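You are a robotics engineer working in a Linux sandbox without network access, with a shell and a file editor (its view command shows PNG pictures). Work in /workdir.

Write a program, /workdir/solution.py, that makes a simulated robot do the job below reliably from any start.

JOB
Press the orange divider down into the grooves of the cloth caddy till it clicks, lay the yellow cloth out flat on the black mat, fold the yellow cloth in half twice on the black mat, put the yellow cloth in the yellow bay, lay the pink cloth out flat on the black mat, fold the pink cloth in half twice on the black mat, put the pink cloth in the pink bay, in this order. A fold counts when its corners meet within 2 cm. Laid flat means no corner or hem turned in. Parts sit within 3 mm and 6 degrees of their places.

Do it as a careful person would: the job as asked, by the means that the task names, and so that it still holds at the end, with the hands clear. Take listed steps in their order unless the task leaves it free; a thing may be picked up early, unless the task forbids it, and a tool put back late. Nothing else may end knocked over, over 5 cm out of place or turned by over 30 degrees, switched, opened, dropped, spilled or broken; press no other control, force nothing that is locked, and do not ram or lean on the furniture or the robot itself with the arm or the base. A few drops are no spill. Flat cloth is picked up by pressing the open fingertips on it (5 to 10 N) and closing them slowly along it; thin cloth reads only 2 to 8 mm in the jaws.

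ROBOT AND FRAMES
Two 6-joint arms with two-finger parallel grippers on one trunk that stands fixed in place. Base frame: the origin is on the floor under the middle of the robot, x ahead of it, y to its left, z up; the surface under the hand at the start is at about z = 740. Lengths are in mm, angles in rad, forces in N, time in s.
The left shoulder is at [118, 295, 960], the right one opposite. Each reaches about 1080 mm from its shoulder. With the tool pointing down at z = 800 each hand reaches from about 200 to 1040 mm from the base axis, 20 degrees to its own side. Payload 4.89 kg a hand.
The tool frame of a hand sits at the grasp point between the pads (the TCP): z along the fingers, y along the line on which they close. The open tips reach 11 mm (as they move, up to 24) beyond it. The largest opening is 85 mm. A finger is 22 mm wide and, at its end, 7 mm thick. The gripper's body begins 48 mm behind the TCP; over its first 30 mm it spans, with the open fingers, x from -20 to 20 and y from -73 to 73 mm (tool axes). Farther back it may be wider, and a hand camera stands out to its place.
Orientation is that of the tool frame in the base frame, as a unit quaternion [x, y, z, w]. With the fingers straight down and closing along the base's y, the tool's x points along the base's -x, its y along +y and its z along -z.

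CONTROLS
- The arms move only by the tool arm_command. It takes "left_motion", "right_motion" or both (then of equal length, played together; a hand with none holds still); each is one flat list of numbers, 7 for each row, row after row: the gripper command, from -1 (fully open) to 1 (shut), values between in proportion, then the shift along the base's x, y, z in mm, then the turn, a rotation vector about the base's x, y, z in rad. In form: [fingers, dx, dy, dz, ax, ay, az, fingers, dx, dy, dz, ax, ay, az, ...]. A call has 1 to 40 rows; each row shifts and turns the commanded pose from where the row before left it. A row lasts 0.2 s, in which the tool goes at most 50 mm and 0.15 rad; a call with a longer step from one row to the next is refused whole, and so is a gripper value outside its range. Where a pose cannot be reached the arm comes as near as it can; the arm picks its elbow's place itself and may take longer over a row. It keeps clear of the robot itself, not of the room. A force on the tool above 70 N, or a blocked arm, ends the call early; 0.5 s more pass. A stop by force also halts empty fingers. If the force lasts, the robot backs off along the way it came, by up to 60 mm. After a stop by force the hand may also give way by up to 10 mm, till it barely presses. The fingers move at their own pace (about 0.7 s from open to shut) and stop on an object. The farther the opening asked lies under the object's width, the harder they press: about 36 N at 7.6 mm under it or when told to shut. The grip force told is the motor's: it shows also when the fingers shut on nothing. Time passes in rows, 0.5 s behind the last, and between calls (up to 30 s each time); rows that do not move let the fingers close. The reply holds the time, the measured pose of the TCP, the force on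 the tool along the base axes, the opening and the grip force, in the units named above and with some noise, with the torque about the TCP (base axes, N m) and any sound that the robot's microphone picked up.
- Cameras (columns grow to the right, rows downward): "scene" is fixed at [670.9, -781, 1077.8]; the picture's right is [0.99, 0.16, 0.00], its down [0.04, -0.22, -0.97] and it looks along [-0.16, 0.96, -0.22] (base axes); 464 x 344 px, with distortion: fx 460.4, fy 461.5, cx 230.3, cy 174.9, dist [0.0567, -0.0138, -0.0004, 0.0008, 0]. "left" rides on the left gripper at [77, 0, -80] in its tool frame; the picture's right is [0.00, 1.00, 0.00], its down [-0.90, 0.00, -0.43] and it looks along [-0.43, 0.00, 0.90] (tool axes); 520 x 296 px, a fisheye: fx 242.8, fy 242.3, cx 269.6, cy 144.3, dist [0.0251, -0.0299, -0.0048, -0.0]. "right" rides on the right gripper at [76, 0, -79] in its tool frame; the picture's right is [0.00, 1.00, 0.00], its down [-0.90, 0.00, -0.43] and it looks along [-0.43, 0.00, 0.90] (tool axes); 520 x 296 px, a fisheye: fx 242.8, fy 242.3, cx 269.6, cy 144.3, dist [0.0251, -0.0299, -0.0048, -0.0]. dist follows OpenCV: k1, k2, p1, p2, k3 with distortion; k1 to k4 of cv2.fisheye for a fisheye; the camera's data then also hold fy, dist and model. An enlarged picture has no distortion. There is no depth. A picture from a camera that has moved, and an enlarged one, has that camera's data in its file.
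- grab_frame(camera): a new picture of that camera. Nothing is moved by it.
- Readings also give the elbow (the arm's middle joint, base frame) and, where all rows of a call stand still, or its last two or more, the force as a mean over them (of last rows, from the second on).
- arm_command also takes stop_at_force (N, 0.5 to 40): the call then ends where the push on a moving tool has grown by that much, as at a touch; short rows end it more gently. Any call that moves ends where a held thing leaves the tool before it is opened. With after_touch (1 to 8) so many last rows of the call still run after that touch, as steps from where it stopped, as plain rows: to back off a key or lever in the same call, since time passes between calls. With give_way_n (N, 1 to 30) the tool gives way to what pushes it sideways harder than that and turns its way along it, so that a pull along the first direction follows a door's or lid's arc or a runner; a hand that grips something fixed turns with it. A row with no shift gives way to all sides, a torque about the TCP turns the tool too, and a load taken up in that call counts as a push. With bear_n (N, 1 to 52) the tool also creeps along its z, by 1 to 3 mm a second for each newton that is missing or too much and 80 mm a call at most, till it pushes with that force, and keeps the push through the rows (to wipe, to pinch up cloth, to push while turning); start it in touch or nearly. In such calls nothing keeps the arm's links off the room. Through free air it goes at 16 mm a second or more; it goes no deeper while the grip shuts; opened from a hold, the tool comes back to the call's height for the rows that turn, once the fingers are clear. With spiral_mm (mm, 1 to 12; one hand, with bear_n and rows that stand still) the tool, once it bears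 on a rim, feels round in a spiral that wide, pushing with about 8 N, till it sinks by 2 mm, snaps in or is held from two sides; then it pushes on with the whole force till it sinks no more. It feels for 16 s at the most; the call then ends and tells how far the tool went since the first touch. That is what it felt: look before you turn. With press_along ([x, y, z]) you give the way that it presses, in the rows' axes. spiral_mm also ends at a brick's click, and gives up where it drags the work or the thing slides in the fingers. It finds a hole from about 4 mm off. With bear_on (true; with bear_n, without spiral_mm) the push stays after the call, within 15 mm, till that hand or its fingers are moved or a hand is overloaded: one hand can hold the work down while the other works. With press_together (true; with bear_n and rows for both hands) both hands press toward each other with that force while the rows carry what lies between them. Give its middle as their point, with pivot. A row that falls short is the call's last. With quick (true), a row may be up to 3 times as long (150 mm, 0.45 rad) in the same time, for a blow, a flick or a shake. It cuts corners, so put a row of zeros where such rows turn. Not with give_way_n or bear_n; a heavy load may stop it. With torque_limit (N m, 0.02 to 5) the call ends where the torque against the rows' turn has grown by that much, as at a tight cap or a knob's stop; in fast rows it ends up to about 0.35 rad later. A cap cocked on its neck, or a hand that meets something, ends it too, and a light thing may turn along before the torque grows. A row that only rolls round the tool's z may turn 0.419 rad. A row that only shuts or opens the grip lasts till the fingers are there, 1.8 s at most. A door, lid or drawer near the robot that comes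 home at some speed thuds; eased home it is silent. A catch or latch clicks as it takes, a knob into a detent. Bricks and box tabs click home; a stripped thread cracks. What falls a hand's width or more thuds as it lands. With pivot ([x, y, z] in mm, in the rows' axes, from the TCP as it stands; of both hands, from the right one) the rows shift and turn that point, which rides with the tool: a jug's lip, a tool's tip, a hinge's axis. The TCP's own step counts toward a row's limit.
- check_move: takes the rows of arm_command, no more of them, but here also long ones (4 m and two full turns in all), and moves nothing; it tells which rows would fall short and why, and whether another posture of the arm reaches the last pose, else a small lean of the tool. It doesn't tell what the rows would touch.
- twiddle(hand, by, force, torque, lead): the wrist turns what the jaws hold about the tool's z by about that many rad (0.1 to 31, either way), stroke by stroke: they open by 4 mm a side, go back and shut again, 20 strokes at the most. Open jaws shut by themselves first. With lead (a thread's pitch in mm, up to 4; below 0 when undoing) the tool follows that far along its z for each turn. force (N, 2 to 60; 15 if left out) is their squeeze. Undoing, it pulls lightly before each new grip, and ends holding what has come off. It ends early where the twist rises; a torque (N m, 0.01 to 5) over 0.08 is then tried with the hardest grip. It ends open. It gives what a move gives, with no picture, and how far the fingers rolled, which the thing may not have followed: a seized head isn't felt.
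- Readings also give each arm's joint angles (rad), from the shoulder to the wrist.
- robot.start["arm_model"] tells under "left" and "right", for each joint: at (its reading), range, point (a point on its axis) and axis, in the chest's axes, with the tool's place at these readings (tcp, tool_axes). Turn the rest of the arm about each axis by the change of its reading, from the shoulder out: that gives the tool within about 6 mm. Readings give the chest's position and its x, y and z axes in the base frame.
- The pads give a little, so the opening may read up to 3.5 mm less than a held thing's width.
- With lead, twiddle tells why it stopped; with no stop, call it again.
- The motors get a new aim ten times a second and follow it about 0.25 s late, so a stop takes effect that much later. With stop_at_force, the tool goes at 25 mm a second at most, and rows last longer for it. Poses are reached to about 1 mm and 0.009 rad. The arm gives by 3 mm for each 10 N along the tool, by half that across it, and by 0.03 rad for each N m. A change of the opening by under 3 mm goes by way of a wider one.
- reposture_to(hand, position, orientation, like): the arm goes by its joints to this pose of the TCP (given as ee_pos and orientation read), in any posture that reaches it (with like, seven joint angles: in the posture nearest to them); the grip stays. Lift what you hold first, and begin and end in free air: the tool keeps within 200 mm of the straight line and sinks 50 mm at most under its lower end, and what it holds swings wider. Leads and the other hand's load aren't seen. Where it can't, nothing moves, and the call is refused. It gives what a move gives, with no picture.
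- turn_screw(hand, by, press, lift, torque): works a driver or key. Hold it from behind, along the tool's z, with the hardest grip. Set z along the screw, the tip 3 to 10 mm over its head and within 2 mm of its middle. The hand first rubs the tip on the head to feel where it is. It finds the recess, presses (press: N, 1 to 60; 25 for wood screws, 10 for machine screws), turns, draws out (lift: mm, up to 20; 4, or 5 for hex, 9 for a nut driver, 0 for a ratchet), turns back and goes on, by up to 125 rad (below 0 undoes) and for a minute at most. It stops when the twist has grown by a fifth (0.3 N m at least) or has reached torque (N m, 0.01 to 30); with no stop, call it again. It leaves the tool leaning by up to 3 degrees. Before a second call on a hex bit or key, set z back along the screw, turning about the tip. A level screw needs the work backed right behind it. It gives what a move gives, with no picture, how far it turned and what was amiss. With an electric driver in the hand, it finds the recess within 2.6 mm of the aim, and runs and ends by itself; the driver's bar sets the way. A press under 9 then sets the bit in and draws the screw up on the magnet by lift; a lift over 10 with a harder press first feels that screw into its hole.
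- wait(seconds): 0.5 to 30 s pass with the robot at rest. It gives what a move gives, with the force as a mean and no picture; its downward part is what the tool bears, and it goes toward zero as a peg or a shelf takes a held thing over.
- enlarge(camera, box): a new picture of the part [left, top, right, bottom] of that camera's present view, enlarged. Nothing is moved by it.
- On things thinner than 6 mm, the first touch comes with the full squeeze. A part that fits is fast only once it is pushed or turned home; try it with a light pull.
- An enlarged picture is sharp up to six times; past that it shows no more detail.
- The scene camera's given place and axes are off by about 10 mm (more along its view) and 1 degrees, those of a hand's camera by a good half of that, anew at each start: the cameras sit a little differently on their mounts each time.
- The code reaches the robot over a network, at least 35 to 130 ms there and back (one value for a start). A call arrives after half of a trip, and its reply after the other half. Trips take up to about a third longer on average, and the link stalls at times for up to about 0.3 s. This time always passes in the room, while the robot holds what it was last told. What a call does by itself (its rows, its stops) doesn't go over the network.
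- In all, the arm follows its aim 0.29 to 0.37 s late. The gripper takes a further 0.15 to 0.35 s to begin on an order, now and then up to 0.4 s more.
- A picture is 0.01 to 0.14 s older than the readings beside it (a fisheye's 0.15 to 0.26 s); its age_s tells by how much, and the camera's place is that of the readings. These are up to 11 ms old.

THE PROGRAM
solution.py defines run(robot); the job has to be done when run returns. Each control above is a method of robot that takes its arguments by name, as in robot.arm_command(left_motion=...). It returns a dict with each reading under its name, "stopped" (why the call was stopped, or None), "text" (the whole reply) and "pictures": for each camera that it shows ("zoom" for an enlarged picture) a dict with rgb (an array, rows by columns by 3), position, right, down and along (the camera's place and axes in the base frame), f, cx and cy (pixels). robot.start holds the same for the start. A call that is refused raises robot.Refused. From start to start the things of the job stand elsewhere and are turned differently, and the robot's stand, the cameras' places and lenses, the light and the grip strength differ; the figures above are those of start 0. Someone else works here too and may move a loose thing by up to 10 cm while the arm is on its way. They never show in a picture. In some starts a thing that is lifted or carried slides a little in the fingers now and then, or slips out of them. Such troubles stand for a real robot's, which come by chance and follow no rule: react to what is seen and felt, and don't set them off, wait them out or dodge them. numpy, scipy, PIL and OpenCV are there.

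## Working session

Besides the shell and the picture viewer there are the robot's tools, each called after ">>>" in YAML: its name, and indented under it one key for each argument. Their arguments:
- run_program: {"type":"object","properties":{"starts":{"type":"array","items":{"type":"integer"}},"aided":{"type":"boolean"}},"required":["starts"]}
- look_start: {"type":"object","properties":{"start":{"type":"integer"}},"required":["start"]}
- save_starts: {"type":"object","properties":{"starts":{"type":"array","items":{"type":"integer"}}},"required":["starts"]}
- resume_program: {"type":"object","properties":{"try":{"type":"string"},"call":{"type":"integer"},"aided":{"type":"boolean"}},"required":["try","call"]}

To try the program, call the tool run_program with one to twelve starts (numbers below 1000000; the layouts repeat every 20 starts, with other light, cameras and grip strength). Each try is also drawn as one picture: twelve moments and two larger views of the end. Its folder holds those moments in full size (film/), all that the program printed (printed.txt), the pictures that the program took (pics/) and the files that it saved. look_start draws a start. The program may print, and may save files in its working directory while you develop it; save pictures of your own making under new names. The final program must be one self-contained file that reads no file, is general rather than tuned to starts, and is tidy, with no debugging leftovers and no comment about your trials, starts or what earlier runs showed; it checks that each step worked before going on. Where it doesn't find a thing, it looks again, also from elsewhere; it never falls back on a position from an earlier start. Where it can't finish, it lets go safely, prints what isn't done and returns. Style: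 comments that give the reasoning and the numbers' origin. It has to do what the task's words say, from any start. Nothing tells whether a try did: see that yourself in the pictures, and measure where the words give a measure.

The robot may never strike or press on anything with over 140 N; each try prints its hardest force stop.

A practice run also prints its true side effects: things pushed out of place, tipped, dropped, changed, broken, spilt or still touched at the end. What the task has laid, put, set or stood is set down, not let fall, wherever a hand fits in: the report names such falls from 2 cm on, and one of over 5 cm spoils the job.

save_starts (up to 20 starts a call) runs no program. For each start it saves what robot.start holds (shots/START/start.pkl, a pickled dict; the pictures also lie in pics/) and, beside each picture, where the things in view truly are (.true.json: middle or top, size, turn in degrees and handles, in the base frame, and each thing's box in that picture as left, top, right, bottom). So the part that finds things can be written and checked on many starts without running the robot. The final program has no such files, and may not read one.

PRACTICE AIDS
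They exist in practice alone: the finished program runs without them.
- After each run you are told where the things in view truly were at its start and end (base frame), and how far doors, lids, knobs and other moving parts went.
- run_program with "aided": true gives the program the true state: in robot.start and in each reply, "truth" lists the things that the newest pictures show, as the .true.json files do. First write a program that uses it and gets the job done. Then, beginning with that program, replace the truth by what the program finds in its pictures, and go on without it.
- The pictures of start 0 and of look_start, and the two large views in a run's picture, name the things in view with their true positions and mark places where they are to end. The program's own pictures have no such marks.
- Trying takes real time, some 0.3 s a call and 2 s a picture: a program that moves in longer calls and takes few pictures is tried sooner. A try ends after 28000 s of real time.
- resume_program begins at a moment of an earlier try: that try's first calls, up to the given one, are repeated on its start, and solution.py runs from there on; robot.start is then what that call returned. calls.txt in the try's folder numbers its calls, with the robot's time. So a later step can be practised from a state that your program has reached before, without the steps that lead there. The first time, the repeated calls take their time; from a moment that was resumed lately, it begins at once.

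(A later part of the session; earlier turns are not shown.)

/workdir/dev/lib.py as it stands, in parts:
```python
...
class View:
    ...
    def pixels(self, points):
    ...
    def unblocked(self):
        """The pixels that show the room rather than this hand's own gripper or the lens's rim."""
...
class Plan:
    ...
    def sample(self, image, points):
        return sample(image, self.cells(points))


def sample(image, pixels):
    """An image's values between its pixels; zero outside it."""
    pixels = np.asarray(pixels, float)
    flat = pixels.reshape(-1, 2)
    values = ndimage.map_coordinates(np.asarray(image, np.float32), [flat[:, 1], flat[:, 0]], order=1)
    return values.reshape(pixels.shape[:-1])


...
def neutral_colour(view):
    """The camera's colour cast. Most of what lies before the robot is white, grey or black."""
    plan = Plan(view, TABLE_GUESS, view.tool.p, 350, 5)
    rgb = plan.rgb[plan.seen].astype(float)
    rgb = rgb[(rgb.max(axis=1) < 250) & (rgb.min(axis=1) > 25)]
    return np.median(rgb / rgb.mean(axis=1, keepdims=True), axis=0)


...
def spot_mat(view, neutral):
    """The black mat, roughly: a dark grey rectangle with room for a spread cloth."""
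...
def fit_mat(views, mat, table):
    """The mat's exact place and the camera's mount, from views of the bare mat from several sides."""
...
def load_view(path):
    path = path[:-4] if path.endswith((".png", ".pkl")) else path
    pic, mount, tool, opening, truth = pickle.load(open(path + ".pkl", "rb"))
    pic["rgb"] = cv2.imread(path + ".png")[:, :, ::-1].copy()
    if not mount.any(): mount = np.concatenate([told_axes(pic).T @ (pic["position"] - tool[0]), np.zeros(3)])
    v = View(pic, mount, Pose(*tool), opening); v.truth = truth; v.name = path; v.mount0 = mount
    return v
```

```bash
cd /workdir/dev; cat src/e_divider.py src/f_outline.py
```

```text
# ----------------------------------------------------------------------------------------------
# The divider
# ----------------------------------------------------------------------------------------------

# Its own frame: the origin in the middle of its lower edge, x along it, z toward the handle. It is
# a 188 x 3 x 50 mm plate under a 91 x 14 x 14 mm bar, whose rounded edges take 2.5 mm off the outline.
DIVIDER_CORNERS = np.array([*itertools.product((-94, 94), (-1.5, 1.5), (0, 50)),
                            *itertools.product((-45.5, 45.5), (-6.7, 6.7), (75, 86.5))])
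BAR_HEIGHT, BAR_WIDTH = 82.0, 14.0
COMPASS = np.array([toward(angle) for angle in np.linspace(0, 2 * math.pi, 48, endpoint=False)]).T


def placed(pose, points):
    return pose.p + np.asarray(points, float) @ pose.R.T


def spot_divider(view, neutral):
    """The divider, roughly: the orange thing whose length is nearest to the plate's."""
    plan = whole_table(view, TABLE_GUESS + 50)
    boxes = [box_round(plan, blob)[0] for blob in blobs(colour_mask(plan.rgb, neutral, "orange") & plan.seen, 120)]
    boxes = [box for box in boxes if 45 < box.half.max() < 130 and box.half.min() < 70]
    if not boxes:
        return None
    box = min(boxes, key=lambda box: abs(box.half.max() - 94))
    return box.middle, box.yaw + math.pi / 2 * box.half.argmax()


def fit_divider(views, neutral, place, guess):
    """Fits the divider's pose, place(values), to how far its outline extends in every direction.

    Returns the pose and the mean miss in mm."""
    def errors(values):
        pose, misses = place(values), []
        for view, free, extents in zip(views, frees, seen):
            pixels = view.pixels(placed(pose, DIVIDER_CORNERS))
            miss = (pixels @ COMPASS).max(axis=0) - extents
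            # A corner that is out of sight may lie beyond what is seen of the outline.
            in_sight = sample(free, pixels[(pixels @ COMPASS).argmax(axis=0)])
            scale = np.linalg.norm(pose.p - view.place) / view.focal[0]
            misses.append(scale * np.where(miss > 0, miss * in_sight, miss))
        return np.concatenate(misses)

    frees, seen = [view.unblocked() for view in views], []
    for view in views:
        middle = placed(place(np.asarray(guess, float)), [0, 0, 45])
        radius = 130.0 * view.focal[0] / np.linalg.norm(middle - view.place)
        # Thin fringes along other things' edges can be orange too; they have no inside.
        parts = [np.argwhere(blob)[:, ::-1] for blob in blobs(colour_mask(view.rgb, neutral, "orange"), 60)
                 if ndimage.binary_erosion(blob, iterations=2).any()]
        parts = [part for part in parts if np.linalg.norm(part.mean(axis=0) - view.pixels(middle)) < radius]
        if not parts:
            raise Trouble("the divider is not where it was seen")
        seen.append((np.concatenate(parts) @ COMPASS).max(axis=0))
    fit = least_squares(errors, guess, loss="soft_l1", x_scale="jac", max_nfev=60)
    log("fit_divider", fit.x, np.abs(fit.fun).mean())
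    return place(fit.x), np.abs(fit.fun).mean()


class DividerJob:
    """The right hand takes the divider by its bar and presses it home, while the left one watches."""

    CARRY = Caddy.RIM + 32.0        # clears the rim even if the bar slides down to the fingertips

    def __init__(self, bench):
        self.bench, self.arms, self.eyes = bench, bench.arms, bench.eyes

    def standing(self, values):
        """Upright at x, y and yaw. The stand and the caddy hold it at the same height."""
        return Pose(self.bench.over(values, Caddy.FLOOR), turn(values[2] * UP))

    def seat(self):
        caddy = self.bench.caddy
        return self.standing([*caddy.middle, self.comfortable(caddy.middle, caddy.yaw + math.pi / 2)])

    def comfortable(self, xy, yaw):
        """Of the two yaws that lie along the divider, the one that looks away from the right shoulder."""
        bearing = self.arms.bearing("right", xy)
        return bearing + wrap(yaw - bearing, math.pi)

    def close_up(self, hand, pose, yaw, distance, slant=Eyes.SLANT):
        middle = placed(pose, [0, 0, 45])
        self.bench.face(hand, middle, yaw, distance, slant)
        return self.eyes.close_up(hand, at_height(square(middle, 125, yaw), middle[2]))

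    def find(self):
        xy, yaw = self.bench.search("right", spot_divider, "orange divider")
        guess = [*xy, self.comfortable(xy, yaw)]
        views = [self.close_up("right", self.standing(guess), guess[2] + aside, 300) for aside in (-0.9, 0.0)]
        pose, miss = fit_divider(views, self.bench.neutral["right"], self.standing, guess)
        if miss > 1.5:
            raise Trouble("the divider does not stand upright")
        return pose

    def take(self, pose):
        """Grips the bar from above, deep in the jaws so that a slide does not lose it, and draws it out."""
        grip = Pose(placed(pose, [0, 0, BAR_HEIGHT - 5]), pose.R @ tool_axes(0.0))
        self.arms.go({"right": raised(grip, 50)}, opening=60.0)
        view = self.eyes.wide("right")
        along_bar = placed(pose, [[x, y, BAR_HEIGHT + 6] for x in (-35, 0, 35) for y in (-2, 2)])
        if sample(colour_mask(view.rgb, self.bench.neutral["right"], "orange"), view.pixels(along_bar)).min() < 0.5:
            raise Trouble("the divider has been moved")
        self.arms.go_exactly({"right": grip}, speed=80)
        self.arms.stand(["right"], [BAR_WIDTH + 8, 0.0])
        self.check_grip()
        self.arms.go({"right": raised(grip, self.CARRY)}, speed=60)
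        return Pose((pose.p - grip.p) @ grip.R, grip.R.T @ pose.R)

    def check_grip(self):
        if abs(self.arms.width("right") - BAR_WIDTH) > 4.0:
            raise Trouble("the divider is not in the hand")

    @staticmethod
    def tool_for(pose, held):
        """The tool pose that brings the divider to a pose; held is its pose in the tool frame."""
        R = pose.R @ held.R.T
        return Pose(pose.p - R @ held.p, R)

    def watch(self, held):
        """Measures with the left camera how the divider sits in the jaws; it can only slide in its own plane."""
        def slid(values):
            return Pose(placed(pose, [values[0], 0, values[1]]), pose.R @ turn([0, values[2], 0]))

        self.arms.settle()
        tool = self.arms.pose("right")
        pose = Pose(placed(tool, held.p), tool.R @ held.R)
        view = self.close_up("left", pose, heading(pose.R[:, 0]) - 1.8, 400, 0.9)
        self.check_grip()
        found, _ = fit_divider([view], self.bench.neutral["left"], slid, [0.0, 0.0, 0.0])
        # This view is good to about 2 mm, so a smaller change is more likely its own error.
        if np.abs(placed(found, DIVIDER_CORNERS) - placed(pose, DIVIDER_CORNERS)).max() < 3.0:
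            return held
        return Pose((found.p - tool.p) @ tool.R, tool.R.T @ found.R)

    def enter(self, home):
        """Lowers the plate into both grooves, which leave it about 2 mm of play either way.

        Where an end lands on the rim, the torque tells which one, and the next try is further from it."""
        along, side = self.seat().R[:, 0], self.seat().R[:, 1]
        shift = 0.0
        for aside in (0.0, 0.0, 0.0, 2.0, -2.0):
            over = Pose(home.p + shift * along + aside * side + (Caddy.RIM + 1) * UP, home.R)
            self.arms.go({"right": Pose(at_height(self.arms.aim["right"].p, over.p[2]), over.R)}, speed=80)
            self.arms.go_exactly({"right": over})
            self.check_grip()
            self.arms.play(self.arms.rows_through({"right": [raised(over, -22)]}, 10), stop_at_force=5)
            self.arms.stand(["right"], [0.0] * 8, bear_n=4)
            if self.arms.pose("right").p[2] < over.p[2] - 14:
                return
            torque = np.array(self.arms.reading["right_wrist_torque"], float)
            log("RIM", torque, self.arms.force("right"))
            shift = np.clip(shift - 1.8 * np.sign(torque @ np.cross(along, UP)), -3.6, 3.6)
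        raise Trouble("the divider does not enter the grooves")

    def press_home(self, home):
        self.arms.heard.clear()
        depth = self.arms.aim["right"].p[2] - home.p[2]
        self.arms.play(self.arms.rows_through({"right": [raised(self.arms.aim["right"], -depth)]}, 25), stop_at_force=8)
        for force in (28, 40):
            self.arms.stand(["right"], [0.0] * 10, bear_n=force)
            log("DIVIDER", self.arms.heard, self.arms.pose("right").p - home.p)
            if any("snap" in sound or "click" in sound for sound in self.arms.heard):
                return
        raise Trouble("the divider did not click")

    def insert(self, held):
        """Tries until it clicks; between tries the hand steps aside so that the caddy can be measured again."""
        aside = self.arms.aim["right"]
        for tries_left in (2, 1, 0):
            self.arms.go({"right": raised(self.tool_for(self.seat(), held), self.CARRY)}, speed=120)
            held = self.watch(held)
            home = self.tool_for(self.seat(), held)
            try:
                self.enter(home)
                return self.press_home(home)
            except Trouble as trouble:
                log("TROUBLE", trouble)
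                self.check_grip()
                if not tries_left:
                    raise
            p, R = self.arms.aim["right"]
            self.arms.follow({"right": [Pose(at_height(p, aside.p[2]), R), aside]}, speed=60)
            self.bench.find_caddy_again("left")

    def let_go(self):
        self.arms.stand(["right"], [50.0])
        self.arms.go({"right": raised(self.arms.aim["right"], 70)}, speed=120)
        self.bench.park("left")

    def run(self):
        for tries_left in (2, 1, 0):
            try:
                self.insert(self.take(self.find()))
                return
            except Trouble as trouble:
                log("TROUBLE", trouble)
                if not tries_left:
                    raise
            finally:
                self.let_go()


# ----------------------------------------------------------------------------------------------
# Seeing a cloth
# ----------------------------------------------------------------------------------------------

CLOTH_SIDE = 300.0


def polygon_area(points):
    return abs(cv2.contourArea(np.asarray(points, np.float32)))


class Outline:
    """The outline of a cloth on the table, anticlockwise."""

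    def __init__(self, plan, blob):
        contour = max(cv2.findContours(blob.astype(np.uint8), cv2.RETR_EXTERNAL, cv2.CHAIN_APPROX_NONE)[0], key=len)
        self.plan = plan
        self.mask = cv2.drawContours(np.zeros(blob.shape, np.uint8), [contour], 0, 1, -1) > 0
        self.points = plan.points(contour[::-1, 0])
        self.inside = plan.points(np.argwhere(self.mask)[:, ::-1])
        self.area = len(self.inside) * plan.cell ** 2
        self.middle = self.inside.mean(axis=0)
        self.whole = not (self.mask & ~ndimage.binary_erosion(plan.seen, iterations=2)).any()

    def corners(self):
        """The cloth's four corners, anticlockwise: the points that span the most area, right angles preferred."""
        vertices = cv2.approxPolyDP(self.points.astype(np.float32), 2.0, True)[:, 0].astype(float)
        if len(vertices) < 4:
            raise Trouble("the cloth shows no four corners")
        likeness = np.array([self.squareness(vertex) for vertex in vertices])
        choices = np.array(list(itertools.combinations(np.sort(np.argsort(-likeness)[:24]), 4)))
        first, second = (vertices[choices[:, n + 2]] - vertices[choices[:, n]] for n in (0, 1))
        areas = first[:, 0] * second[:, 1] - first[:, 1] * second[:, 0]
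        apart = np.linalg.norm(vertices[choices] - vertices[np.roll(choices, 1, axis=1)], axis=2).min(axis=1) > 50
        return vertices[choices[np.argmax(apart * areas * np.prod(0.7 + 0.3 * likeness[choices], axis=1))]]

    def squareness(self, point):
        """1 where the outline makes a clean right angle, falling toward 0 for blunt or pointed pleats."""
        misses = [(self.wedge(point, radius)[1] - math.pi / 2) / 0.5 for radius in (12.0, 26.0)]
        return math.exp(-np.sum(np.square(misses)))

    def wedge(self, corner, radius=30.0):
        """The direction in which the cloth lies from a corner, and the angle that it fills there."""
        near = self.inside[np.linalg.norm(self.inside - corner, axis=1) < radius]
        cells = radius / self.plan.cell      # the cells along the wedge's two sides count half
        return unit(near.mean(axis=0) - corner), 2 * (len(near) - cells) / cells ** 2

    def farthest(self, point, way, band):
        """From a point, straight along a way to as far as the cloth reaches within band mm to either side."""
        offsets = self.points - point
        within = np.abs(offsets @ across(way)) < band
        if not within.any():
            raise Trouble("the cloth is not where it was expected")
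        return point + way * (offsets[within] @ way).max()

    def covers(self, points):
        return self.plan.sample(self.mask, points) > 0.5


def cloth_outline(plan, neutral, colour, caddy=None, least=3000.0):
    """The largest patch of a colour, of at least so many mm2; the caddy with its coloured floors is left out."""
    mask = colour_mask(plan.rgb, neutral, colour) & plan.seen
    if caddy is not None:
        footprint = plan.cells(square(caddy.middle, Caddy.HALF + 5, caddy.yaw))
        mask = cv2.fillConvexPoly(mask.astype(np.uint8), footprint.round().astype(np.int32), 0) > 0
    if not mask.any():
        return None
    # Against the black mat a blurred edge keeps its hue far out; its colourfulness fades at the true edge.
    strength = colourfulness(plan.rgb, neutral)
    mask &= strength > 0.4 * np.median(strength[mask])
    # Closing bridges the dark lines between plies and in creases.
    bridge = cv2.getStructuringElement(cv2.MORPH_ELLIPSE, (2 * int(2.5 / plan.cell) + 1,) * 2)
    found = blobs(cv2.morphologyEx(mask.astype(np.uint8), cv2.MORPH_CLOSE, bridge), least / plan.cell ** 2)
    return Outline(plan, found[0]) if found else None
```

```bash
cd /workdir/dev; cat src/g_spread.py src/h_pinch.py j.py e20.py dbg.py tail.py; cat res.sh res2.sh mont.py pick.py
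```

```text
class Cloth:
    """One cloth: finds it with the left camera, and spreads it by sliding its corners apart."""

    INSET = 16.0        # the shut fingertips, 22 by 14 mm, then lie wholly on the corner

    def __init__(self, bench, colour):
        self.bench, self.arms, self.colour = bench, bench.arms, colour
        self.last_seen = None
        yaw = wrap(bench.mat.yaw, math.pi / 2)
        self.ahead, self.aside = toward(yaw), across(toward(yaw))
        # As near the right arm as the mat allows, less a margin, or that arm could not reach the hems.
        self.place = bench.mat.middle - (bench.mat.half.min() - CLOTH_SIDE / 2 - 18.0) * (self.ahead + self.aside)

    def outline(self, view, middle, half, height=2.0, cell=1.0, hand="left"):
        plan = Plan(view, self.bench.table + height, middle, half, cell)
        return cloth_outline(plan, self.bench.neutral[hand], self.colour, self.bench.caddy, 0.05 * half ** 2)

    def spot(self, view, neutral):
        # Even folded twice it covers 150 mm square; smaller things of its colour are something else.
        return cloth_outline(whole_table(view, self.bench.table + 10), neutral, self.colour, self.bench.caddy, 12000)

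    def see(self, near=None, half=240.0, height=2.0):
        """The whole outline, from above. Where the cloth is not, or only in part, it looks again."""
        self.bench.park("right")
        near = self.last_seen if near is None else near
        for _ in range(4):
            if near is None:
                near = self.bench.search("left", self.spot, f"{self.colour} cloth", 520).middle
            found = self.outline(self.bench.look("left", near, half, 0.0, 160 + 1.4 * half, 0.15), near, half + 30, height)
            near = self.last_seen = None if found is None else found.middle
            if found is not None and found.whole:
                return found
            half = min(half + 40.0, 280.0)
        raise Trouble(f"the {self.colour} cloth cannot be seen whole")

    def still_there(self, hand, on, off):
        """Whether, seen from just above, the cloth covers the points on and leaves the points off bare."""
        view = self.bench.eyes.wide(hand)
        mask = colour_mask(view.rgb, self.bench.neutral[hand], self.colour)
        covered = sample(mask, view.pixels(self.bench.over([*on, *off], 2))) > 0.5
        return covered[:len(on)].all() and not covered[len(on):].any()

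    def slide(self, corner, inward, goal, goal_inward):
        """Presses the shut fingertips on a corner and slides it to a goal, turning it on the way."""
        arms, reach = self.arms, self.bench.reach
        start, end = corner + self.INSET * inward, goal + self.INSET * goal_inward
        twist = wrap(heading(goal_inward) - heading(inward))
        bearing = arms.bearing("left", start)
        yaw = bearing + wrap(heading(inward) + twist / 2 - math.pi / 2 - bearing, math.pi) - twist / 2
        arms.go({"left": reach("left", start, 80, yaw)}, opening=0.0)           # over the highest heap
        if not self.still_there("left", [start], [corner - 14 * inward]):
            log("TROUBLE not there")
            return
        arms.go({"left": reach("left", start, 4, yaw)}, speed=150)
        arms.stand(["left"], [0.0] * 4, bear_n=6)
        there = reach("left", end, 0, yaw + twist)
        there = raised(there, arms.aim["left"].p[2] - reach("left", start, 0, yaw).p[2])
        arms.play(arms.rows_through({"left": [there]}, 110), bear_n=6)
        arms.go({"left": raised(arms.aim["left"], 90)})

    @staticmethod
    def matched(corners, goals):
        """The corners in the order that turns the cloth least; one that lies on a goal already keeps it."""
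        def cost(order):
            ways = np.linalg.norm(order - goals, axis=1)
            return np.sum(ways ** 2) - 200.0 ** 2 * np.sum(ways < 12)

        return min((np.roll(corners, n, axis=0) for n in range(4)), key=cost)

    @staticmethod
    def lies_flat(outline, corners):
        """A turned corner shortens two sides, and a turned hem or a pleat takes away from the area."""
        sides = np.linalg.norm(corners - np.roll(corners, 1, axis=0), axis=1)
        return (sides.min() > CLOTH_SIDE - 11 and outline.area > 0.955 * CLOTH_SIDE ** 2
                and min(outline.squareness(corner) for corner in corners) > 0.4)

    def spread(self, first=0):
        """Slides corner after corner to a square on the mat until the cloth lies flat there; returns its corners."""
        goals = square(self.place, CLOTH_SIDE / 2 - 1, heading(self.ahead))
        outline = self.see(half=190.0)
        # Cloth can be pulled but not pushed, so the corners that lead the way to the mat go first.
        turns = list(np.argsort(goals @ (outline.middle - self.place)))
        turns.insert(0, turns.pop(first))
        for count in range(20):
            corners = self.matched(outline.corners(), goals)
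            log("corners", corners, outline.area)
            misses = np.linalg.norm(corners - goals, axis=1)
            if misses.max() < 12 and self.lies_flat(outline, corners):
                log("RESULT flat", count)
                return corners
            astray = [n for n in turns if misses[n] > 6] or turns
            # A corner that does not show clearly may come out once the others are drawn apart.
            n = next((n for n in astray if count == 0 or outline.squareness(corners[n]) > 0.25), astray[0])
            inward = unit(outline.wedge(corners[n])[0] + unit(outline.middle - corners[n]))
            self.slide(corners[n], inward, goals[n], unit(self.place - goals[n]))
            turns.append(turns.pop(turns.index(n)))
            # Dragged by a corner, the cloth trails half its diagonal behind it.
            trailing = goals[n] + 0.7 * CLOTH_SIDE * unit(outline.middle - goals[n])
            outline = self.see(trailing, 240.0 if np.linalg.norm(trailing - self.place) > 15 else 200.0)
        raise Trouble(f"the {self.colour} cloth will not lie flat")


# ----------------------------------------------------------------------------------------------
# Holding a cloth
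# ----------------------------------------------------------------------------------------------

Grip = namedtuple("Grip", "xy yaw lean")
UPRIGHT = np.zeros(2)
DOWN = [0, 0, -1]


class Pinch:
    """Hands that hold a cloth together. Their moves are given for the point midway between them."""

    def __init__(self, bench, grips):
        self.bench, self.arms, self.grips = bench, bench.arms, grips
        self.hands = list(grips)
        self.middle = np.mean([grip.xy for grip in grips.values()], axis=0)

    def poses(self, middle, height, leans=None, opening=0.0):
        leans = leans or {}
        return {hand: self.bench.reach(hand, grip.xy - self.middle + middle, height, grip.yaw,
                                       grip.lean + leans.get(hand, UPRIGHT), opening)
                for hand, grip in self.grips.items()}

    def hover(self, opening, height=45.0):
        """The left hand goes first: it comes from looking at the cloth, across the right one's way."""
        high = self.poses(self.middle, 115, opening=opening)
        for hand in sorted(self.hands):
            self.arms.go({hand: high[hand]}, opening=opening)
        self.arms.go_exactly(self.poses(self.middle, height, opening=opening))

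    def press(self, opening, force, height=4.0):
        self.arms.go(self.poses(self.middle, height, opening=opening), speed=100)
        self.arms.stand(self.hands, [opening] * 7, bear_n=force, press_along=DOWN)

    def shut(self, force):
        self.arms.stand(self.hands, [0.0], bear_n=force, press_along=DOWN)
        self.arms.stand(self.hands, [0.0])
        log("PINCH", *[f"{self.arms.width(hand):.1f}" for hand in sorted(self.hands)])

    def holds(self):
        return all(self.arms.width(hand) > 1.0 for hand in self.hands)

    def carry(self, stations, speed=130.0, opening=0.0):
        """Moves through stations given as (middle, height) or (middle, height, {hand: more lean})."""
        poses = [self.poses(*station, opening=opening) for station in stations]
        self.arms.follow({hand: [pose[hand] for pose in poses] for hand in self.hands}, speed)

    def withdraw(self, opening, back=30.0, up=70.0):
        """Opens, and draws the fingers out along their own direction so that they do not hook the cloth."""
        self.arms.stand(self.hands, [opening])
        out = {hand: Pose(self.arms.aim[hand].p - back * self.arms.aim[hand].R[:, 2], self.arms.aim[hand].R)
               for hand in self.hands}
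        self.arms.go(out, 60)
        self.arms.go({hand: raised(pose, up) for hand, pose in out.items()}, 120)

Q = math.pi / 2
Z3 = np.zeros(3)
def I(v): return np.round(v).astype(int).tolist()
def spread_of(C): return int(max(np.linalg.norm(a - b) for a in C for b in C))
def truth(): return np.array(TRUTH[NAMES[0]]["own_corners"], float) - [0, 0, 740]
class K(Cloth):
    def note(self, tag, two=False):
        self.bench.eyes.robot.grab_frame(camera="left"); T = truth()
        if two: log("RESULT", tag, I((T[0] - T[1])[:2]), I((T[3] - T[2])[:2]))
        else: log("RESULT", tag, I((T - T[2])[[0, 1, 3], :3 if tag[0] == "z" else 2]), *([] if tag[0] == "z" else [f"S{spread_of(T)}", int(TRUTH[NAMES[0]]["top_z"] - 740)]))
    def loose(self, p, st, speed=130):
        try: p.carry(st, speed)
        except Trouble as e: log("TROUBLE", e); p.carry(st[-1:], speed)
    def fold1(self, C):
        near, far = (C[0] + C[3]) / 2, (C[1] + C[2]) / 2; ex = unit(far - near); ey = across(ex)
        p = Pinch(self.bench, {"right": Grip(near + 13 * ex, heading(ex), UPRIGHT), "left": Grip(far - 12 * ex, heading(ex), UPRIGHT)})
        p.hover(40); p.press(40, 7, 3); p.shut(7)
        m = p.middle
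        p.carry([(m, 60)])
        p.grips["right"] = Grip(near + 10 * ex, heading(ex), -.15 * ex)
        end = m + ((self.place - m) @ ey - 113) * ey
        p.carry([(m + 32 * ey, 160), (end + 220 * ey, 160)])
        p.carry([(end + 148 * ey, 110), (end + 48 * ey, 26), (end, 9)], 100)
        self.arms.stand(HANDS, [30])
        p.carry([(end, 5), (end - 40 * ey, 5)], 40, 30); p.withdraw(30)
        o = self.see(end + 62 * ey, 180); self.note("f1", 1)
        return o
    def strip(self, o):
        C = self.matched(o.corners(), square(o.middle, np.array([150, 75]), heading(self.ahead)))
        ex = unit(C[1] + C[2] - C[0] - C[3])
        return C, ex, across(ex)
    def hem(self, o, ex, ey):
        near = self.outline(self.bench.look("left", o, 50, heading(-ey), 190), o, 45, 1, .25)
        p = [near.farthest(o + s * 23 * ex, ey, 4) for s in (-1, 1)]
        return (p[0] + p[1]) / 2, unit(p[1] - p[0])
    def ridge2(self, ol, inset, lean, inside, lead, backs=(.7, -.1)):
        a = self.arms
        C, ex, ey = self.strip(ol)
        c, o = ol.farthest((C[0] + C[1]) / 2, -ey, 25), ol.farthest((C[2] + C[3]) / 2, ey, 25)
        o, hx = self.hem(o, ex, ey); hy = across(hx)
        p = Pinch(self.bench, {"left": Grip(o + (.5 - inside - 11 * math.cos(lean)) * hy, heading(-hy), -lean * hy), "right": Grip(c + inset * ey, heading(ey), UPRIGHT)})
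        p.hover(40, 30); p.press(40, 7)
        if lead: a.play({"left": [(40, Z3, Z3)], "right": [(40 - lead, Z3, Z3)]}, bear_n=7, press_along=DOWN)
        p.shut(7); m = p.middle
        self.loose(p, [(m, 55)])
        if not (p.holds() and self.still_there("left", [], [o - d * ey for d in (15, 30, 45)])):
            log("RESULT MISS")
            p.carry([(m, 8)]); p.withdraw(50)
            for n in (2, 3):
                ol = self.see(m, 180); D = self.strip(ol)[0]; u = unit(ex * (1 if n == 3 else -1) - ey)
                self.slide(D[n], u, C[n], u)
            ol = self.see(m, 180); self.note("f1", 1)
            return False, ol
        P = lambda d, h, k=0: (m + d * ex, h, {hh: k * bk * ex for hh, bk in zip(HANDS, backs)})
        self.loose(p, [P(0, 80), P(32, 165), P(97, 165)]); self.note("z")
        self.loose(p, [P(42, 125, .6), P(-70, 26, 1), P(-118, 10, 1)], 100)
        p.withdraw(26)
        ol = self.see(m - 60 * ex, 130, 4); self.note("f2")
        return True, ol
    def stack(self, xy, yaw=0.0):
        self.bench.look("left", xy, 55, yaw, 200, .15)
    def tip(self, ol, d):
        v = ol.points @ d
        q = ol.points[v > v.max() - 5].mean(0)
        return q + (v.max() - q @ d) * d
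    def take(self, ol, modes):
        ex, ey = self.ahead, self.aside; w = 52
        g = {}
        self.stack(self.tip(ol, unit(ex + ey)) - 12)
        for h, s, mode in zip(HANDS, (1, -1), modes):
            d = unit(ex + s * ey); t = self.tip(ol, d)
            if mode == "x": g[h] = Grip(ol.farthest(t - s * 17 * ey, ex, 9) - (30 - w / 2) * ex, -s * Q, -s * .15 * ey)
            else: g[h] = Grip(t - 24 * d, heading(-d), -.2 * d)
        log("gap", g["left"].xy - g["right"].xy)
        p = Pinch(self.bench, g); p.hover(w); p.press(w, 5, 5); p.shut(5)
        self.bench.eyes.close_up("left", at_height(square(g["left"].xy, 40), 745))
        self.bench.eyes.close_up("right", at_height(square(g["right"].xy, 40), 745))
        m = p.middle
        self.loose(p, [(m - 22 * ex, 70), (m - 65 * ex, 125), (m - 100 * ex, 165)]); self.note("z")
        self.bench.eyes.wide("left")
        for h in HANDS: p.grips[h] = g[h]._replace(xy=g[h].xy - ((g[h].xy - m) @ ex) * ex)
        return p
    def relay(self, ol, modes):
        ex = self.ahead; p = self.take(ol, modes); m = p.middle
        self.loose(p, [(m - 130 * ex, 160), (m - 100 * ex, 115), (m - 25 * ex, 45), (m + 10 * ex, 12)], 90)
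        p.withdraw(34)
        ol = self.see(m - 55 * ex, 130, 4); self.note("re")
        return ol
    def tobay(self, ol, modes):
        ex, ey = self.ahead, self.aside; cad = self.bench.caddy
        p = self.take(ol, modes); m = p.middle
        c = cad.bay(self.colour) + ((m - ol.middle) @ ey) * ey
        self.loose(p, [(m - 100 * ex, 250), (c - 50 * ex + 190 * ey, 250), (c - 50 * ex, 235), (c - 62 * ex, 150)])
        self.loose(p, [(c - 48 * ex, 115), (c + 22 * ex, 50), (c + 56 * ex, 18)], 70)
        self.bench.eyes.wide("left")
        p.withdraw(26, 40, 80)
        self.bench.park("right"); self.bench.look("left", cad.bay(self.colour), 110, -.5, 300, .05); self.note("bay")
def begin(robot, divider=True):
    robot = Spy(robot); NAMES[:] = ["handled divider"]
    b = Bench(robot)
    b.survey_mat(); b.survey_caddy()
    if divider: DividerJob(b).run()
    return b, layout_index()

V = [(32, .5, 0, 0), (42, .5, 0, 20), (42, .4, 4, 40), (55, .5, 0, 0)]
def run(robot):
    b, k = begin(robot)
    for n, colour in enumerate(("yellow", "pink")):
        modes = ["xx", "dx", "dd"][k % 3]; NAMES[:] = [colour + " cloth"]
        log("VARIANT |", modes, f"V{k // 3}", colour[0], f"F{k % 2}")
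        f = K(b, colour)
        ol = f.fold1(f.spread(k % 2))
        for t in range(3):
            ok, ol = f.ridge2(ol, *V[(k // 3 + t) % 4])
            if ok: break
        else: return
        ol = f.relay(ol, modes)
        f.tobay(ol, modes)


# ---- development only ----
import time, pickle, os
_L = [[436.7, 448.2, 1047.8], [493.1, 585.8, 988.6], [411.3, 499.3, 1044.5], [466.9, 559.4, 1011.8], [433.0, 485.6, 1080.8], [392.5, 511.4, 1013.6], [436.9, 638.6, 1019.3], [499.0, 604.6, 983.6], [450.2, 514.6, 1058.0], [343.8, 497.7, 1066.5], [420.5, 447.7, 1072.9], [453.5, 604.3, 989.5], [425.9, 505.8, 1071.2], [348.3, 521.9, 1087.3], [412.4, 475.4, 1016.3], [476.6, 524.7, 1040.1], [416.8, 522.2, 1000.6], [454.1, 486.3, 1071.6], [391.8, 445.6, 1076.5], [451.8, 513.0, 1087.0]]
_AM = {'left': {'point': [[60.0, 420.0, 0.0]]}, 'right': {'point': [[60.0, -420.0, 0.0]]}}

_D = [(620,-181),(673,-190),(620,-191),(780,-194),(726,-195),(632,-184),(607,-171),(612,-170),(648,-204),(644,-168),(707,-206),(750,-177)]
def layout_index():
    return int(np.argmin(np.linalg.norm(np.array(_D) - FIRST["divider stand"]["centre"][:2], axis=1)))
FIRST = {}
def start_index(robot):
    return int(np.argmin(np.linalg.norm(np.array(_L) - robot.start["left_ee_pos"], axis=1)))
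_T0 = time.time()
TRUTH = {}
NAMES = ["yellow cloth"]
_N = [0]
_NOW = [0.0]
def fmt(v):
    if isinstance(v, (float, np.floating)): return f"{v:.2f}"
    if isinstance(v, np.ndarray): return str(np.round(v, 2 if np.abs(v).max(initial=0) < 10 else 1).tolist())
    return str(v)
def log(*a):
    with open("log.txt", "a") as f: f.write(" ".join(fmt(v) for v in a) + "\n")
def _note(r):
    for t in r.get("truth", []) or []:
        TRUTH[t["name"]] = t; FIRST.setdefault(t["name"], t)
        if t["name"] in NAMES:
            if "own_corners" in t: log("      TRUE", t["name"], np.array(t["own_corners"]).astype(int).tolist(), "top", int(t["top_z"]), "open", t["lies_open"], {k: v for k, v in t.items() if k not in ("name", "own_corners", "top_z", "lies_open", "corners")})
            else: log("      TRUE", t["name"], t.get("centre"), t.get("yaw"), t.get("tilt"), t.get("foot_top_z"))
class Spy:
    def __init__(self, robot):
        self._r = robot; self.start = dict(robot.start); self.Refused = robot.Refused; self.n = 0
        if "left_ee_pos" not in self.start: self.start = dict(robot.wait(seconds=0.5)); self.n = 1
        self.start.setdefault("arm_model", _AM)
        _note(self.start)
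    def __getattr__(self, name):
        fn = getattr(self._r, name)
        def call(**kw):
            self.n += 1
            try: r = fn(**kw)
            except self.Refused as e:
                log("    REFUSED", name, e); raise
            if "time_s" in r:
                _NOW[0] = r["time_s"]
                s = f"    #{self.n} [{r['time_s']:.0f}s real {time.time()-_T0:.0f}]"
                for h in HANDS:
                    if h + "_motion" in kw or kw.get("hand") == h:
                        s += f" {h[0].upper()} n={len(kw.get(h+'_motion',[]))//7} p={r[h+'_ee_pos']} F={r.get(h+'_mean force', r[h+'_ft_force'])} w={r[h+'_width']} g={r[h+'_gripper_force']}"
                ex = {k: v for k, v in r.items() if not (k.startswith(("left_", "right_", "left j", "right j", "chest", "stopped")) or k in ("text", "time_s", "truth", "pictures"))}
                log(s, ("STOP " + r["stopped"][:130]) if r["stopped"] else "", ex or "")
            elif name == "check_move":
                if "every row" not in r["text"]: log("    check", r["text"][:200])
            else: _note(r)
            return r
        return call
_view0 = Eyes._view
def _view(self, hand, picture):
    v = _view0(self, hand, picture)
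    os.makedirs("v", exist_ok=True)
    _N[0] += 1
    name = f"v/{_N[0]:03d}_{hand[0]}"
    cv2.imwrite(name + ".png", picture["rgb"][:, :, ::-1])
    pickle.dump(({k: x for k, x in picture.items() if k != "rgb"}, self.mount[hand].copy(), tuple(v.tool), v.opening, dict(TRUTH)), open(name + ".pkl", "wb"))
    log("    view", name)
    v.name = name
    return v
Eyes._view = _view
_SC = {}
def side(robot, P, half=200):
    if "p" not in _SC: _SC["p"] = robot.grab_frame(camera="scene")["pictures"]["scene"]
    pic = _SC["p"]
    d = np.array(P, float) - pic["position"]; z = d @ pic["along"]
    u, v = pic["cx"] + pic["f"] * (d @ pic["right"]) / z, pic["cy"] + pic["f"] * (d @ pic["down"]) / z
    r = half * pic["f"] / z
    try: rr = robot.enlarge(camera="scene", box=[int(max(0, u - r)), int(max(0, v - .74 * r)), int(min(464, u + r)), int(min(344, v + .74 * r))])
    except robot.Refused: return
    _N[0] += 1
    os.makedirs("v", exist_ok=True)
    cv2.imwrite(f"v/{_N[0]:03d}_s.png", rr["pictures"]["zoom"]["rgb"][:, :, ::-1])
    log("    view", f"v/{_N[0]:03d}_s")
def load_view(path):
    path = path[:-4] if path.endswith((".png", ".pkl")) else path
    pic, mount, tool, opening, truth = pickle.load(open(path + ".pkl", "rb"))
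    pic["rgb"] = cv2.imread(path + ".png")[:, :, ::-1].copy()
    if not mount.any(): mount = np.concatenate([told_axes(pic).T @ (pic["position"] - tool[0]), np.zeros(3)])
    v = View(pic, mount, Pose(*tool), opening); v.truth = truth; v.name = path; v.mount0 = mount
    return v

_run = run
def run(robot):
    try: _run(robot)
    except Exception as e:
        import traceback
        log("CRASH", repr(e)[:200]); log(traceback.format_exc())
#!/bin/bash
# res.sh run  -> short results
for d in $(ls -d /workdir/runs/$1_* | sort -V); do echo "= ${d##*start}" $(grep -E "^(VARIANT|DIVIDER|RESULT|TROUBLE|PINCH|CRASH)" $d/log.txt | sed 's/\.0\b//g; s/RESULT//; s/; the commanded.*//; s/stopped in row//; s/: the held thing left the tool/ lost/; s/, /,/g' | cut -c1-${2:-100}); done
#!/bin/bash
/workdir/dev/res.sh $1 200 | awk -F'VARIANT \\|' '{split($1,a," "); if(NF==1) print $0; for(i=2;i<=NF;i++) print $i, "=" a[2]}' | sed 's/PINCH/P/g; s/  */ /g; s/\[\[/[/g; s/\]\]/]/g; s/\],\[/][/g; s/\] \[/][/g' | sort
import sys, cv2, numpy as np, glob, os
def montage(files, out, cols=3, w=520, h=None):
    ims = []
    files = [f for f in files if not isinstance(f, str) or os.path.exists(f)]
    for f in files:
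        im = cv2.imread(f) if isinstance(f, str) else f
        s = w / im.shape[1]
        if h and im.shape[0] * s > h: s = h / im.shape[0]
        im = cv2.resize(im, None, fx=s, fy=s, interpolation=cv2.INTER_AREA if s < 1 else cv2.INTER_CUBIC)
        if isinstance(f, str): cv2.putText(im, os.path.basename(f)[:-4], (4, 14), 0, 0.45, (0, 255, 0), 1)
        ims.append(im[:, :w])
    rows = []
    for i in range(0, len(ims), cols):
        r = ims[i:i + cols]
        H = max(x.shape[0] for x in r)
        r = [np.pad(x, ((0, H - x.shape[0]), (0, w - x.shape[1]), (0, 0))) for x in r]
        r += [np.zeros_like(r[0])] * (cols - len(r))
        rows.append(np.hstack(r))
    cv2.imwrite(out, np.vstack(rows))
if __name__ == "__main__":
    cols, w = int(sys.argv[1]), int(sys.argv[2])
    montage(sys.argv[3:], "/workdir/dev/m.png", cols, w, w)
import sys, glob, re
from mont import montage
# pick.py run cols width starts pattern:offset:occurrence ...
run, cols, w = sys.argv[1], int(sys.argv[2]), int(sys.argv[3])
files = []
for s in sys.argv[4].split(','):
    d = f'/workdir/runs/{run}_start{s}'
    L = open(d + '/log.txt').read().split('\n')
    for spec in sys.argv[5:]:
        pat, off, occ = spec.split(':')
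        hits = [i for i, l in enumerate(L) if re.match(pat, l)]
        if int(occ) >= len(hits): continue
        n = sum('view v/' in l for l in L[:hits[int(occ)]]) + int(off)
        files += glob.glob(f'{d}/v/{n:03d}_*.png')
montage(files, '/workdir/dev/m.png', cols, w, w)
```

```bash
cd /workdir/runs; for s in 147 148; do grep -vE "^    #|TRUE" 025_start$s/log.txt | head -30 | cut -c1-200; ls 025_start$s/v | grep png | tr '\n' ' '; done; cd ../dev; python3 mont.py 3 420 ../runs/025_start147/v/009_r.png ../runs/025_start147/v/010_r.png ../runs/025_start148/v/009_r.png ../runs/025_start148/v/01[0-9]_r.png
```

```text
    view v/001_l
    view v/002_r
    view v/003_l
table 740.20
    view v/004_l
    view v/005_l
    view v/006_l
    view v/007_l
    view v/008_l
fit_edges [729.6, 329.2, 200.4, 200.3, 1.6] [-4.21, 4.01, -0.0] [-13.2, 2.0, -4.7] 0.19
    view v/009_r
    view v/010_r
    view v/011_r
    view v/012_r
    view v/013_r
    view v/014_r
CRASH Trouble('the cloth caddy is nowhere to be seen')
Traceback (most recent call last):
  File "solution.py", line 1285, in run
    try: _run(robot)
         ~~~~^^^^^^^
  File "solution.py", line 1270, in run
    b, k = begin(robot)
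           ~~~~~^^^^^^^
  File "solution.py", line 1264, in begin
    b.survey_mat(); b.survey_caddy()
                    ~~~~~~~~~~~~~~^^
  File "solution.py", line 631, in survey_caddy
    caddy = self.search("right", spot_bays, "cloth caddy")
  File "solution.py", line 607, in search
001_l.png 002_r.png 003_l.png 004_l.png 005_l.png 006_l.png 007_l.png 008_l.png 009_r.png 010_r.png 011_r.png 012_r.png 013_r.png 014_r.png     view v/001_l
    view v/002_r
    view v/003_l
table 740.31
    view v/004_l
    view v/005_l
    view v/006_l
    view v/007_l
    view v/008_l
CRASH Trouble('too little of the outline is in sight')
Traceback (most recent call last):
  File "solution.py", line 1285, in run
    try: _run(robot)
         ~~~~^^^^^^^
  File "solution.py", line 1270, in run
    b, k = begin(robot)
           ~~~~~^^^^^^^
  File "solution.py", line 1264, in begin
    b.survey_mat(); b.survey_caddy()
    ~~~~~~~~~~~~^^
  File "solution.py", line 626, in survey_mat
    self.mat, self.eyes.mount["left"] = fit_mat(views, mat, self.table)
                                        ~~~~~~~^^^^^^^^^^^^^^^^^^^^^^^^
  File "solution.py", line 538, in fit_mat
    values, mount = fit_edges(views, images, layout, [*mat.middle, *mat.half, mat.yaw], table, True)
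                    ~~~~~~~~~^^^^^^^^^^^^^^^^^^^^^^^^^^^^^^^^^^^^^^^^^^^^^^^^^^^^^^^^^^^^^^^^^^^^^^^
  File "solution.py", line 523, in fit_edges
    raise Trouble("too little of the outline is in sight")
<run_path>.Trouble: too little of the outline is in sight

001_l.png 002_r.png 003_l.png 004_l.png 005_l.png 006_l.png 007_l.png 008_l.png 
```

View /workdir/dev/m.png

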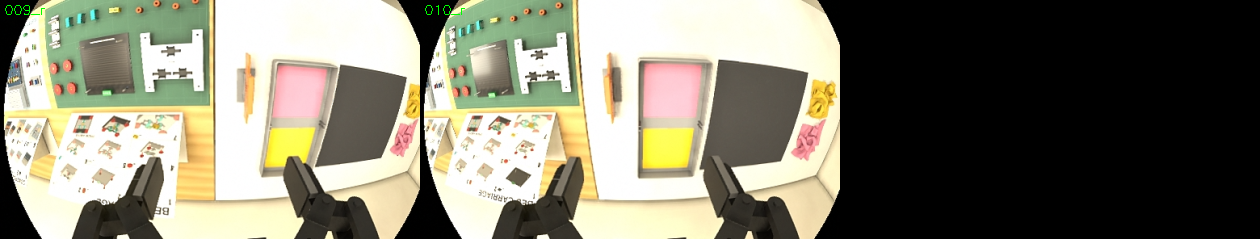

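```bash
cd /workdir/dev; cat > t10.py <<'E'
from lib import *
v0=load_view('../runs/025_start147/v/002_r'); n=neutral_colour(v0); print(n)
for k in ('009_r','010_r'):
    v=load_view('../runs/025_start147/v/'+k)
    for P in ([828,0,744],[632,0,744],[630,671,750],[831,671,750],[730,330,740],[500,0,740]):
        u=v.pixels(np.array(P,float)).astype(int); c=v.rgb[u[1]-2:u[1]+3,u[0]-2:u[0]+3].reshape(-1,3).mean(0)
        print(k,P,c.round(), cv2.cvtColor((c/n).astype(np.float32)[None,None],cv2.COLOR_RGB2HSV).round(2))
v0=load_view('../runs/025_start148/v/001_l'); n=neutral_colour(v0); print(n)
for k in range(3,9):
    v=load_view(f'../runs/025_start148/v/00{k}_l'); print(k, spot_mat(v,n), np.percentile(v.rgb,[10,50,90]))
E
python3 t10.py; python3 mont.py 3 360 ../runs/025_start148/v/00[3-8]_l.png
```

```text
[1.08       1.01908397 0.89776952]
009_r [828, 0, 744] [255. 255.  81.] [[[ 65.28   0.64 249.83]]]
009_r [632, 0, 744] [255. 204. 214.] [[[2.9603e+02 1.6000e-01 2.3837e+02]]]
009_r [630, 671, 750] [250. 208.  60.] [[[ 49.94   0.71 231.36]]]
009_r [831, 671, 750] [222. 126. 134.] [[[341.09   0.4  205.59]]]
009_r [730, 330, 740] [92. 86. 77.] [[[2.3914e+02 1.0000e-02 8.5460e+01]]]
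009_r [500, 0, 740] [255. 255. 252.] [[[2.2134e+02 1.6000e-01 2.8096e+02]]]
010_r [828, 0, 744] [255. 255.  84.] [[[ 65.47   0.62 250.15]]]
010_r [632, 0, 744] [255. 204. 214.] [[[2.9652e+02 1.6000e-01 2.3783e+02]]]
010_r [630, 671, 750] [247. 208.  62.] [[[ 50.78   0.7  228.78]]]
010_r [831, 671, 750] [212. 120. 128.] [[[340.94   0.4  196.11]]]
010_r [730, 330, 740] [92. 87. 77.] [[[2.7538e+02 1.0000e-02 8.5950e+01]]]
010_r [500, 0, 740] [255. 255. 249.] [[[2.1947e+02 1.5000e-01 2.7776e+02]]]
[1.07676349 1.04651163 0.87735849]
3 Rectangle(middle=array([706.19990845, 314.59990845]), half=array([196.49995422, 166.49997711]), yaw=1.5707963267948966) [ 35. 141. 215.]
4 Rectangle(middle=array([745.3, 337.3]), half=array([199.5, 198. ]), yaw=1.5707963267948966) [ 49.  64. 198.]
5 Rectangle(middle=array([738.59995422, 315.49990845]), half=array([199.49995422, 197.99995422]), yaw=1.5707963267948966) [ 49.  65. 202.]
6 Rectangle(middle=array([714.89995422, 319.79990845]), half=array([197.99995422, 199.49995422]), yaw=-0.0) [ 51.  64. 219.]
7 None [ 44. 125. 192.]
8 None [ 49. 128. 205.]
```

View /workdir/dev/m.png

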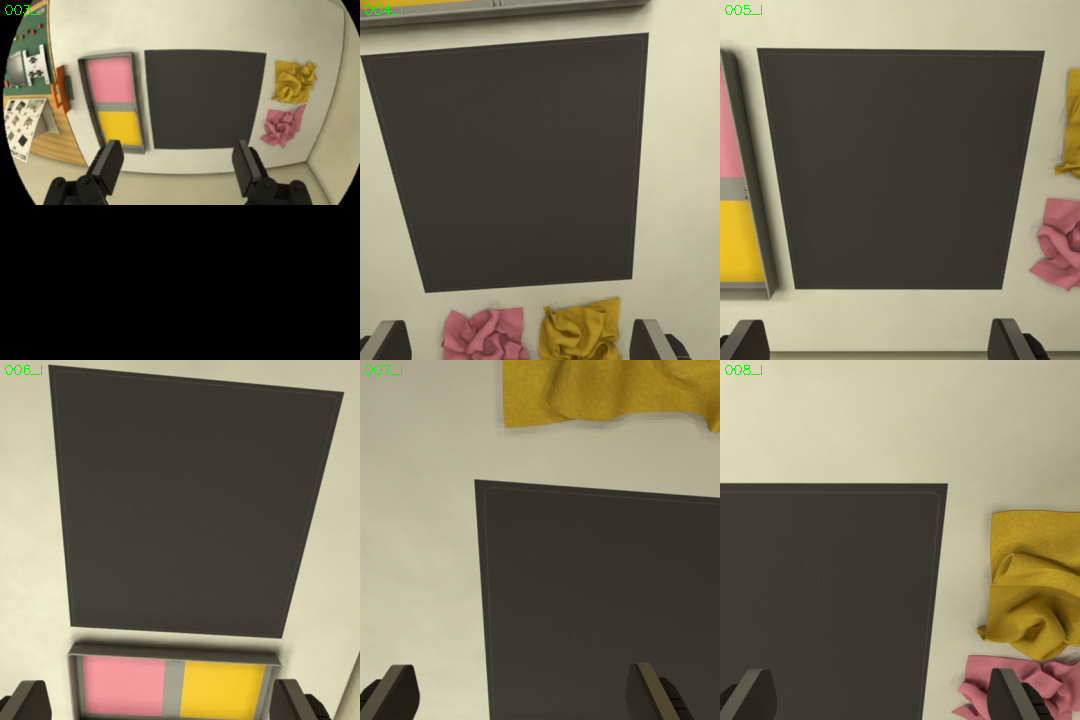

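```bash
cd /workdir/dev; cat > t11.py <<'E'
from lib import *
import lib
v0=load_view('../runs/025_start148/v/001_l'); n=neutral_colour(v0)
views=[load_view(f'../runs/025_start148/v/00{k}_l') for k in range(4,9)]
whole=[spot_mat(v,n) for v in views[:3]]
mat = max(whole, key=lambda box: box.half.prod())._replace(middle=np.mean([box.middle for box in whole], axis=0))
ls=lib.least_squares
def L(f,x,**k):
    r=ls(f,x,**k); print(np.round(r.x,3), r.nfev, r.status, len(r.fun), np.percentile(abs(r.fun),[50,80,95])); return r
lib.least_squares=L
try: print(fit_mat(views,mat,740.3))
except Trouble as e: print(e)
E
python3 t11.py
```

```text
[ 7.41970e+02  3.24200e+02  1.99500e+02  1.97224e+02  1.57100e+00
 -6.76000e-01 -3.37220e+01 -1.04109e+02  0.00000e+00  0.00000e+00
  0.00000e+00] 17 3 607 [ 6.4062538  15.20288629 27.23021062]
[ 7.41970e+02  3.20274e+02  1.98933e+02  1.97224e+02  1.57100e+00
 -6.76000e-01 -3.37220e+01 -1.04109e+02  0.00000e+00  0.00000e+00
  0.00000e+00] 19 3 339 [1.38554862 4.23721596 4.81140796]
too little of the outline is in sight
```

```bash
cd /workdir/dev; ls ../runs | sed 's/_start.*//' | uniq -c | tr '\n' ';'; ls ../shots | wc -l; cat > t12.py <<'E'
from lib import *
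import glob,re
seen={}
for d in sorted(glob.glob('../runs/0*_start*')):
    s=int(d.split('start')[1])
    for f in sorted(glob.glob(d+'/v/*.pkl'))[:14]:
        h=f[-5]
        if (s,h) in seen: continue
        try: v=load_view(f)
        except Exception as e: continue
        if v.picture.get('model')!='fisheye': continue
        P=np.array([[600,200,740],[632,0,744],[828,0,744],[480,100,740.]]); u=v.pixels(P)
        if sample(v.unblocked(),u).min()<.99: continue
        u=u.astype(int); seen[s,h]=[v.rgb[y-2:y+3,x-2:x+3].reshape(-1,3).mean(0).round().astype(int).tolist() for x,y in u]
r=sorted(seen.items(), key=lambda kv: sum(kv[1][0]))
print(len(r))
for k in r[:6]+r[len(r)//2:len(r)//2+2]+r[-12:]: print(k)
E
python3 t12.py
```

```text
      1 002;      1 003;      6 004;      4 005;      4 006;      3 007;      6 008;     12 009;      1 010;     12 011;      2 012;      3 013;     12 014;     12 015;     12 016;      4 017;      2 018;     12 019;     12 020;      6 021;      2 022;     12 023;     12 024;     12 025;20
58
((100, 'r'), [[42, 44, 39], [174, 111, 118], [170, 148, 25], [146, 151, 133]])
((88, 'r'), [[47, 43, 38], [187, 105, 109], [178, 140, 22], [167, 157, 134]])
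((109, 'r'), [[46, 44, 38], [195, 113, 119], [200, 160, 28], [158, 151, 130]])
((62, 'r'), [[45, 45, 41], [186, 110, 120], [179, 148, 26], [161, 161, 143]])
((19, 'r'), [[47, 47, 39], [192, 112, 114], [188, 153, 25], [161, 157, 131]])
((1, 'r'), [[48, 47, 40], [192, 110, 113], [179, 144, 22], [170, 164, 136]])
((131, 'r'), [[56, 53, 46], [216, 124, 128], [200, 159, 26], [191, 181, 154]])
((81, 'r'), [[59, 53, 44], [232, 129, 129], [226, 172, 28], [194, 176, 144]])
((102, 'r'), [[60, 59, 54], [232, 143, 154], [228, 191, 38], [198, 197, 175]])
((145, 'r'), [[64, 61, 48], [254, 153, 147], [255, 211, 46], [219, 207, 164]])
((83, 'r'), [[66, 61, 51], [255, 145, 145], [249, 191, 32], [222, 205, 168]])
((85, 'r'), [[66, 61, 52], [254, 153, 156], [255, 213, 55], [219, 204, 172]])
((123, 'r'), [[65, 62, 54], [231, 149, 154], [231, 198, 56], [205, 197, 169]])
((106, 'r'), [[65, 63, 57], [230, 145, 153], [223, 187, 38], [212, 209, 184]])
((140, 'r'), [[65, 64, 59], [247, 151, 167], [242, 201, 42], [215, 210, 192]])
((86, 'r'), [[63, 66, 63], [238, 156, 175], [239, 211, 46], [203, 209, 194]])
((103, 'r'), [[71, 68, 60], [255, 160, 167], [255, 215, 53], [224, 213, 185]])
((66, 'r'), [[74, 70, 61], [255, 167, 171], [255, 217, 39], [240, 226, 192]])
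((64, 'r'), [[79, 70, 58], [255, 170, 166], [255, 229, 60], [247, 221, 180]])
((147, 'r'), [[94, 89, 79], [255, 204, 214], [255, 255, 84], [255, 255, 240]])
```

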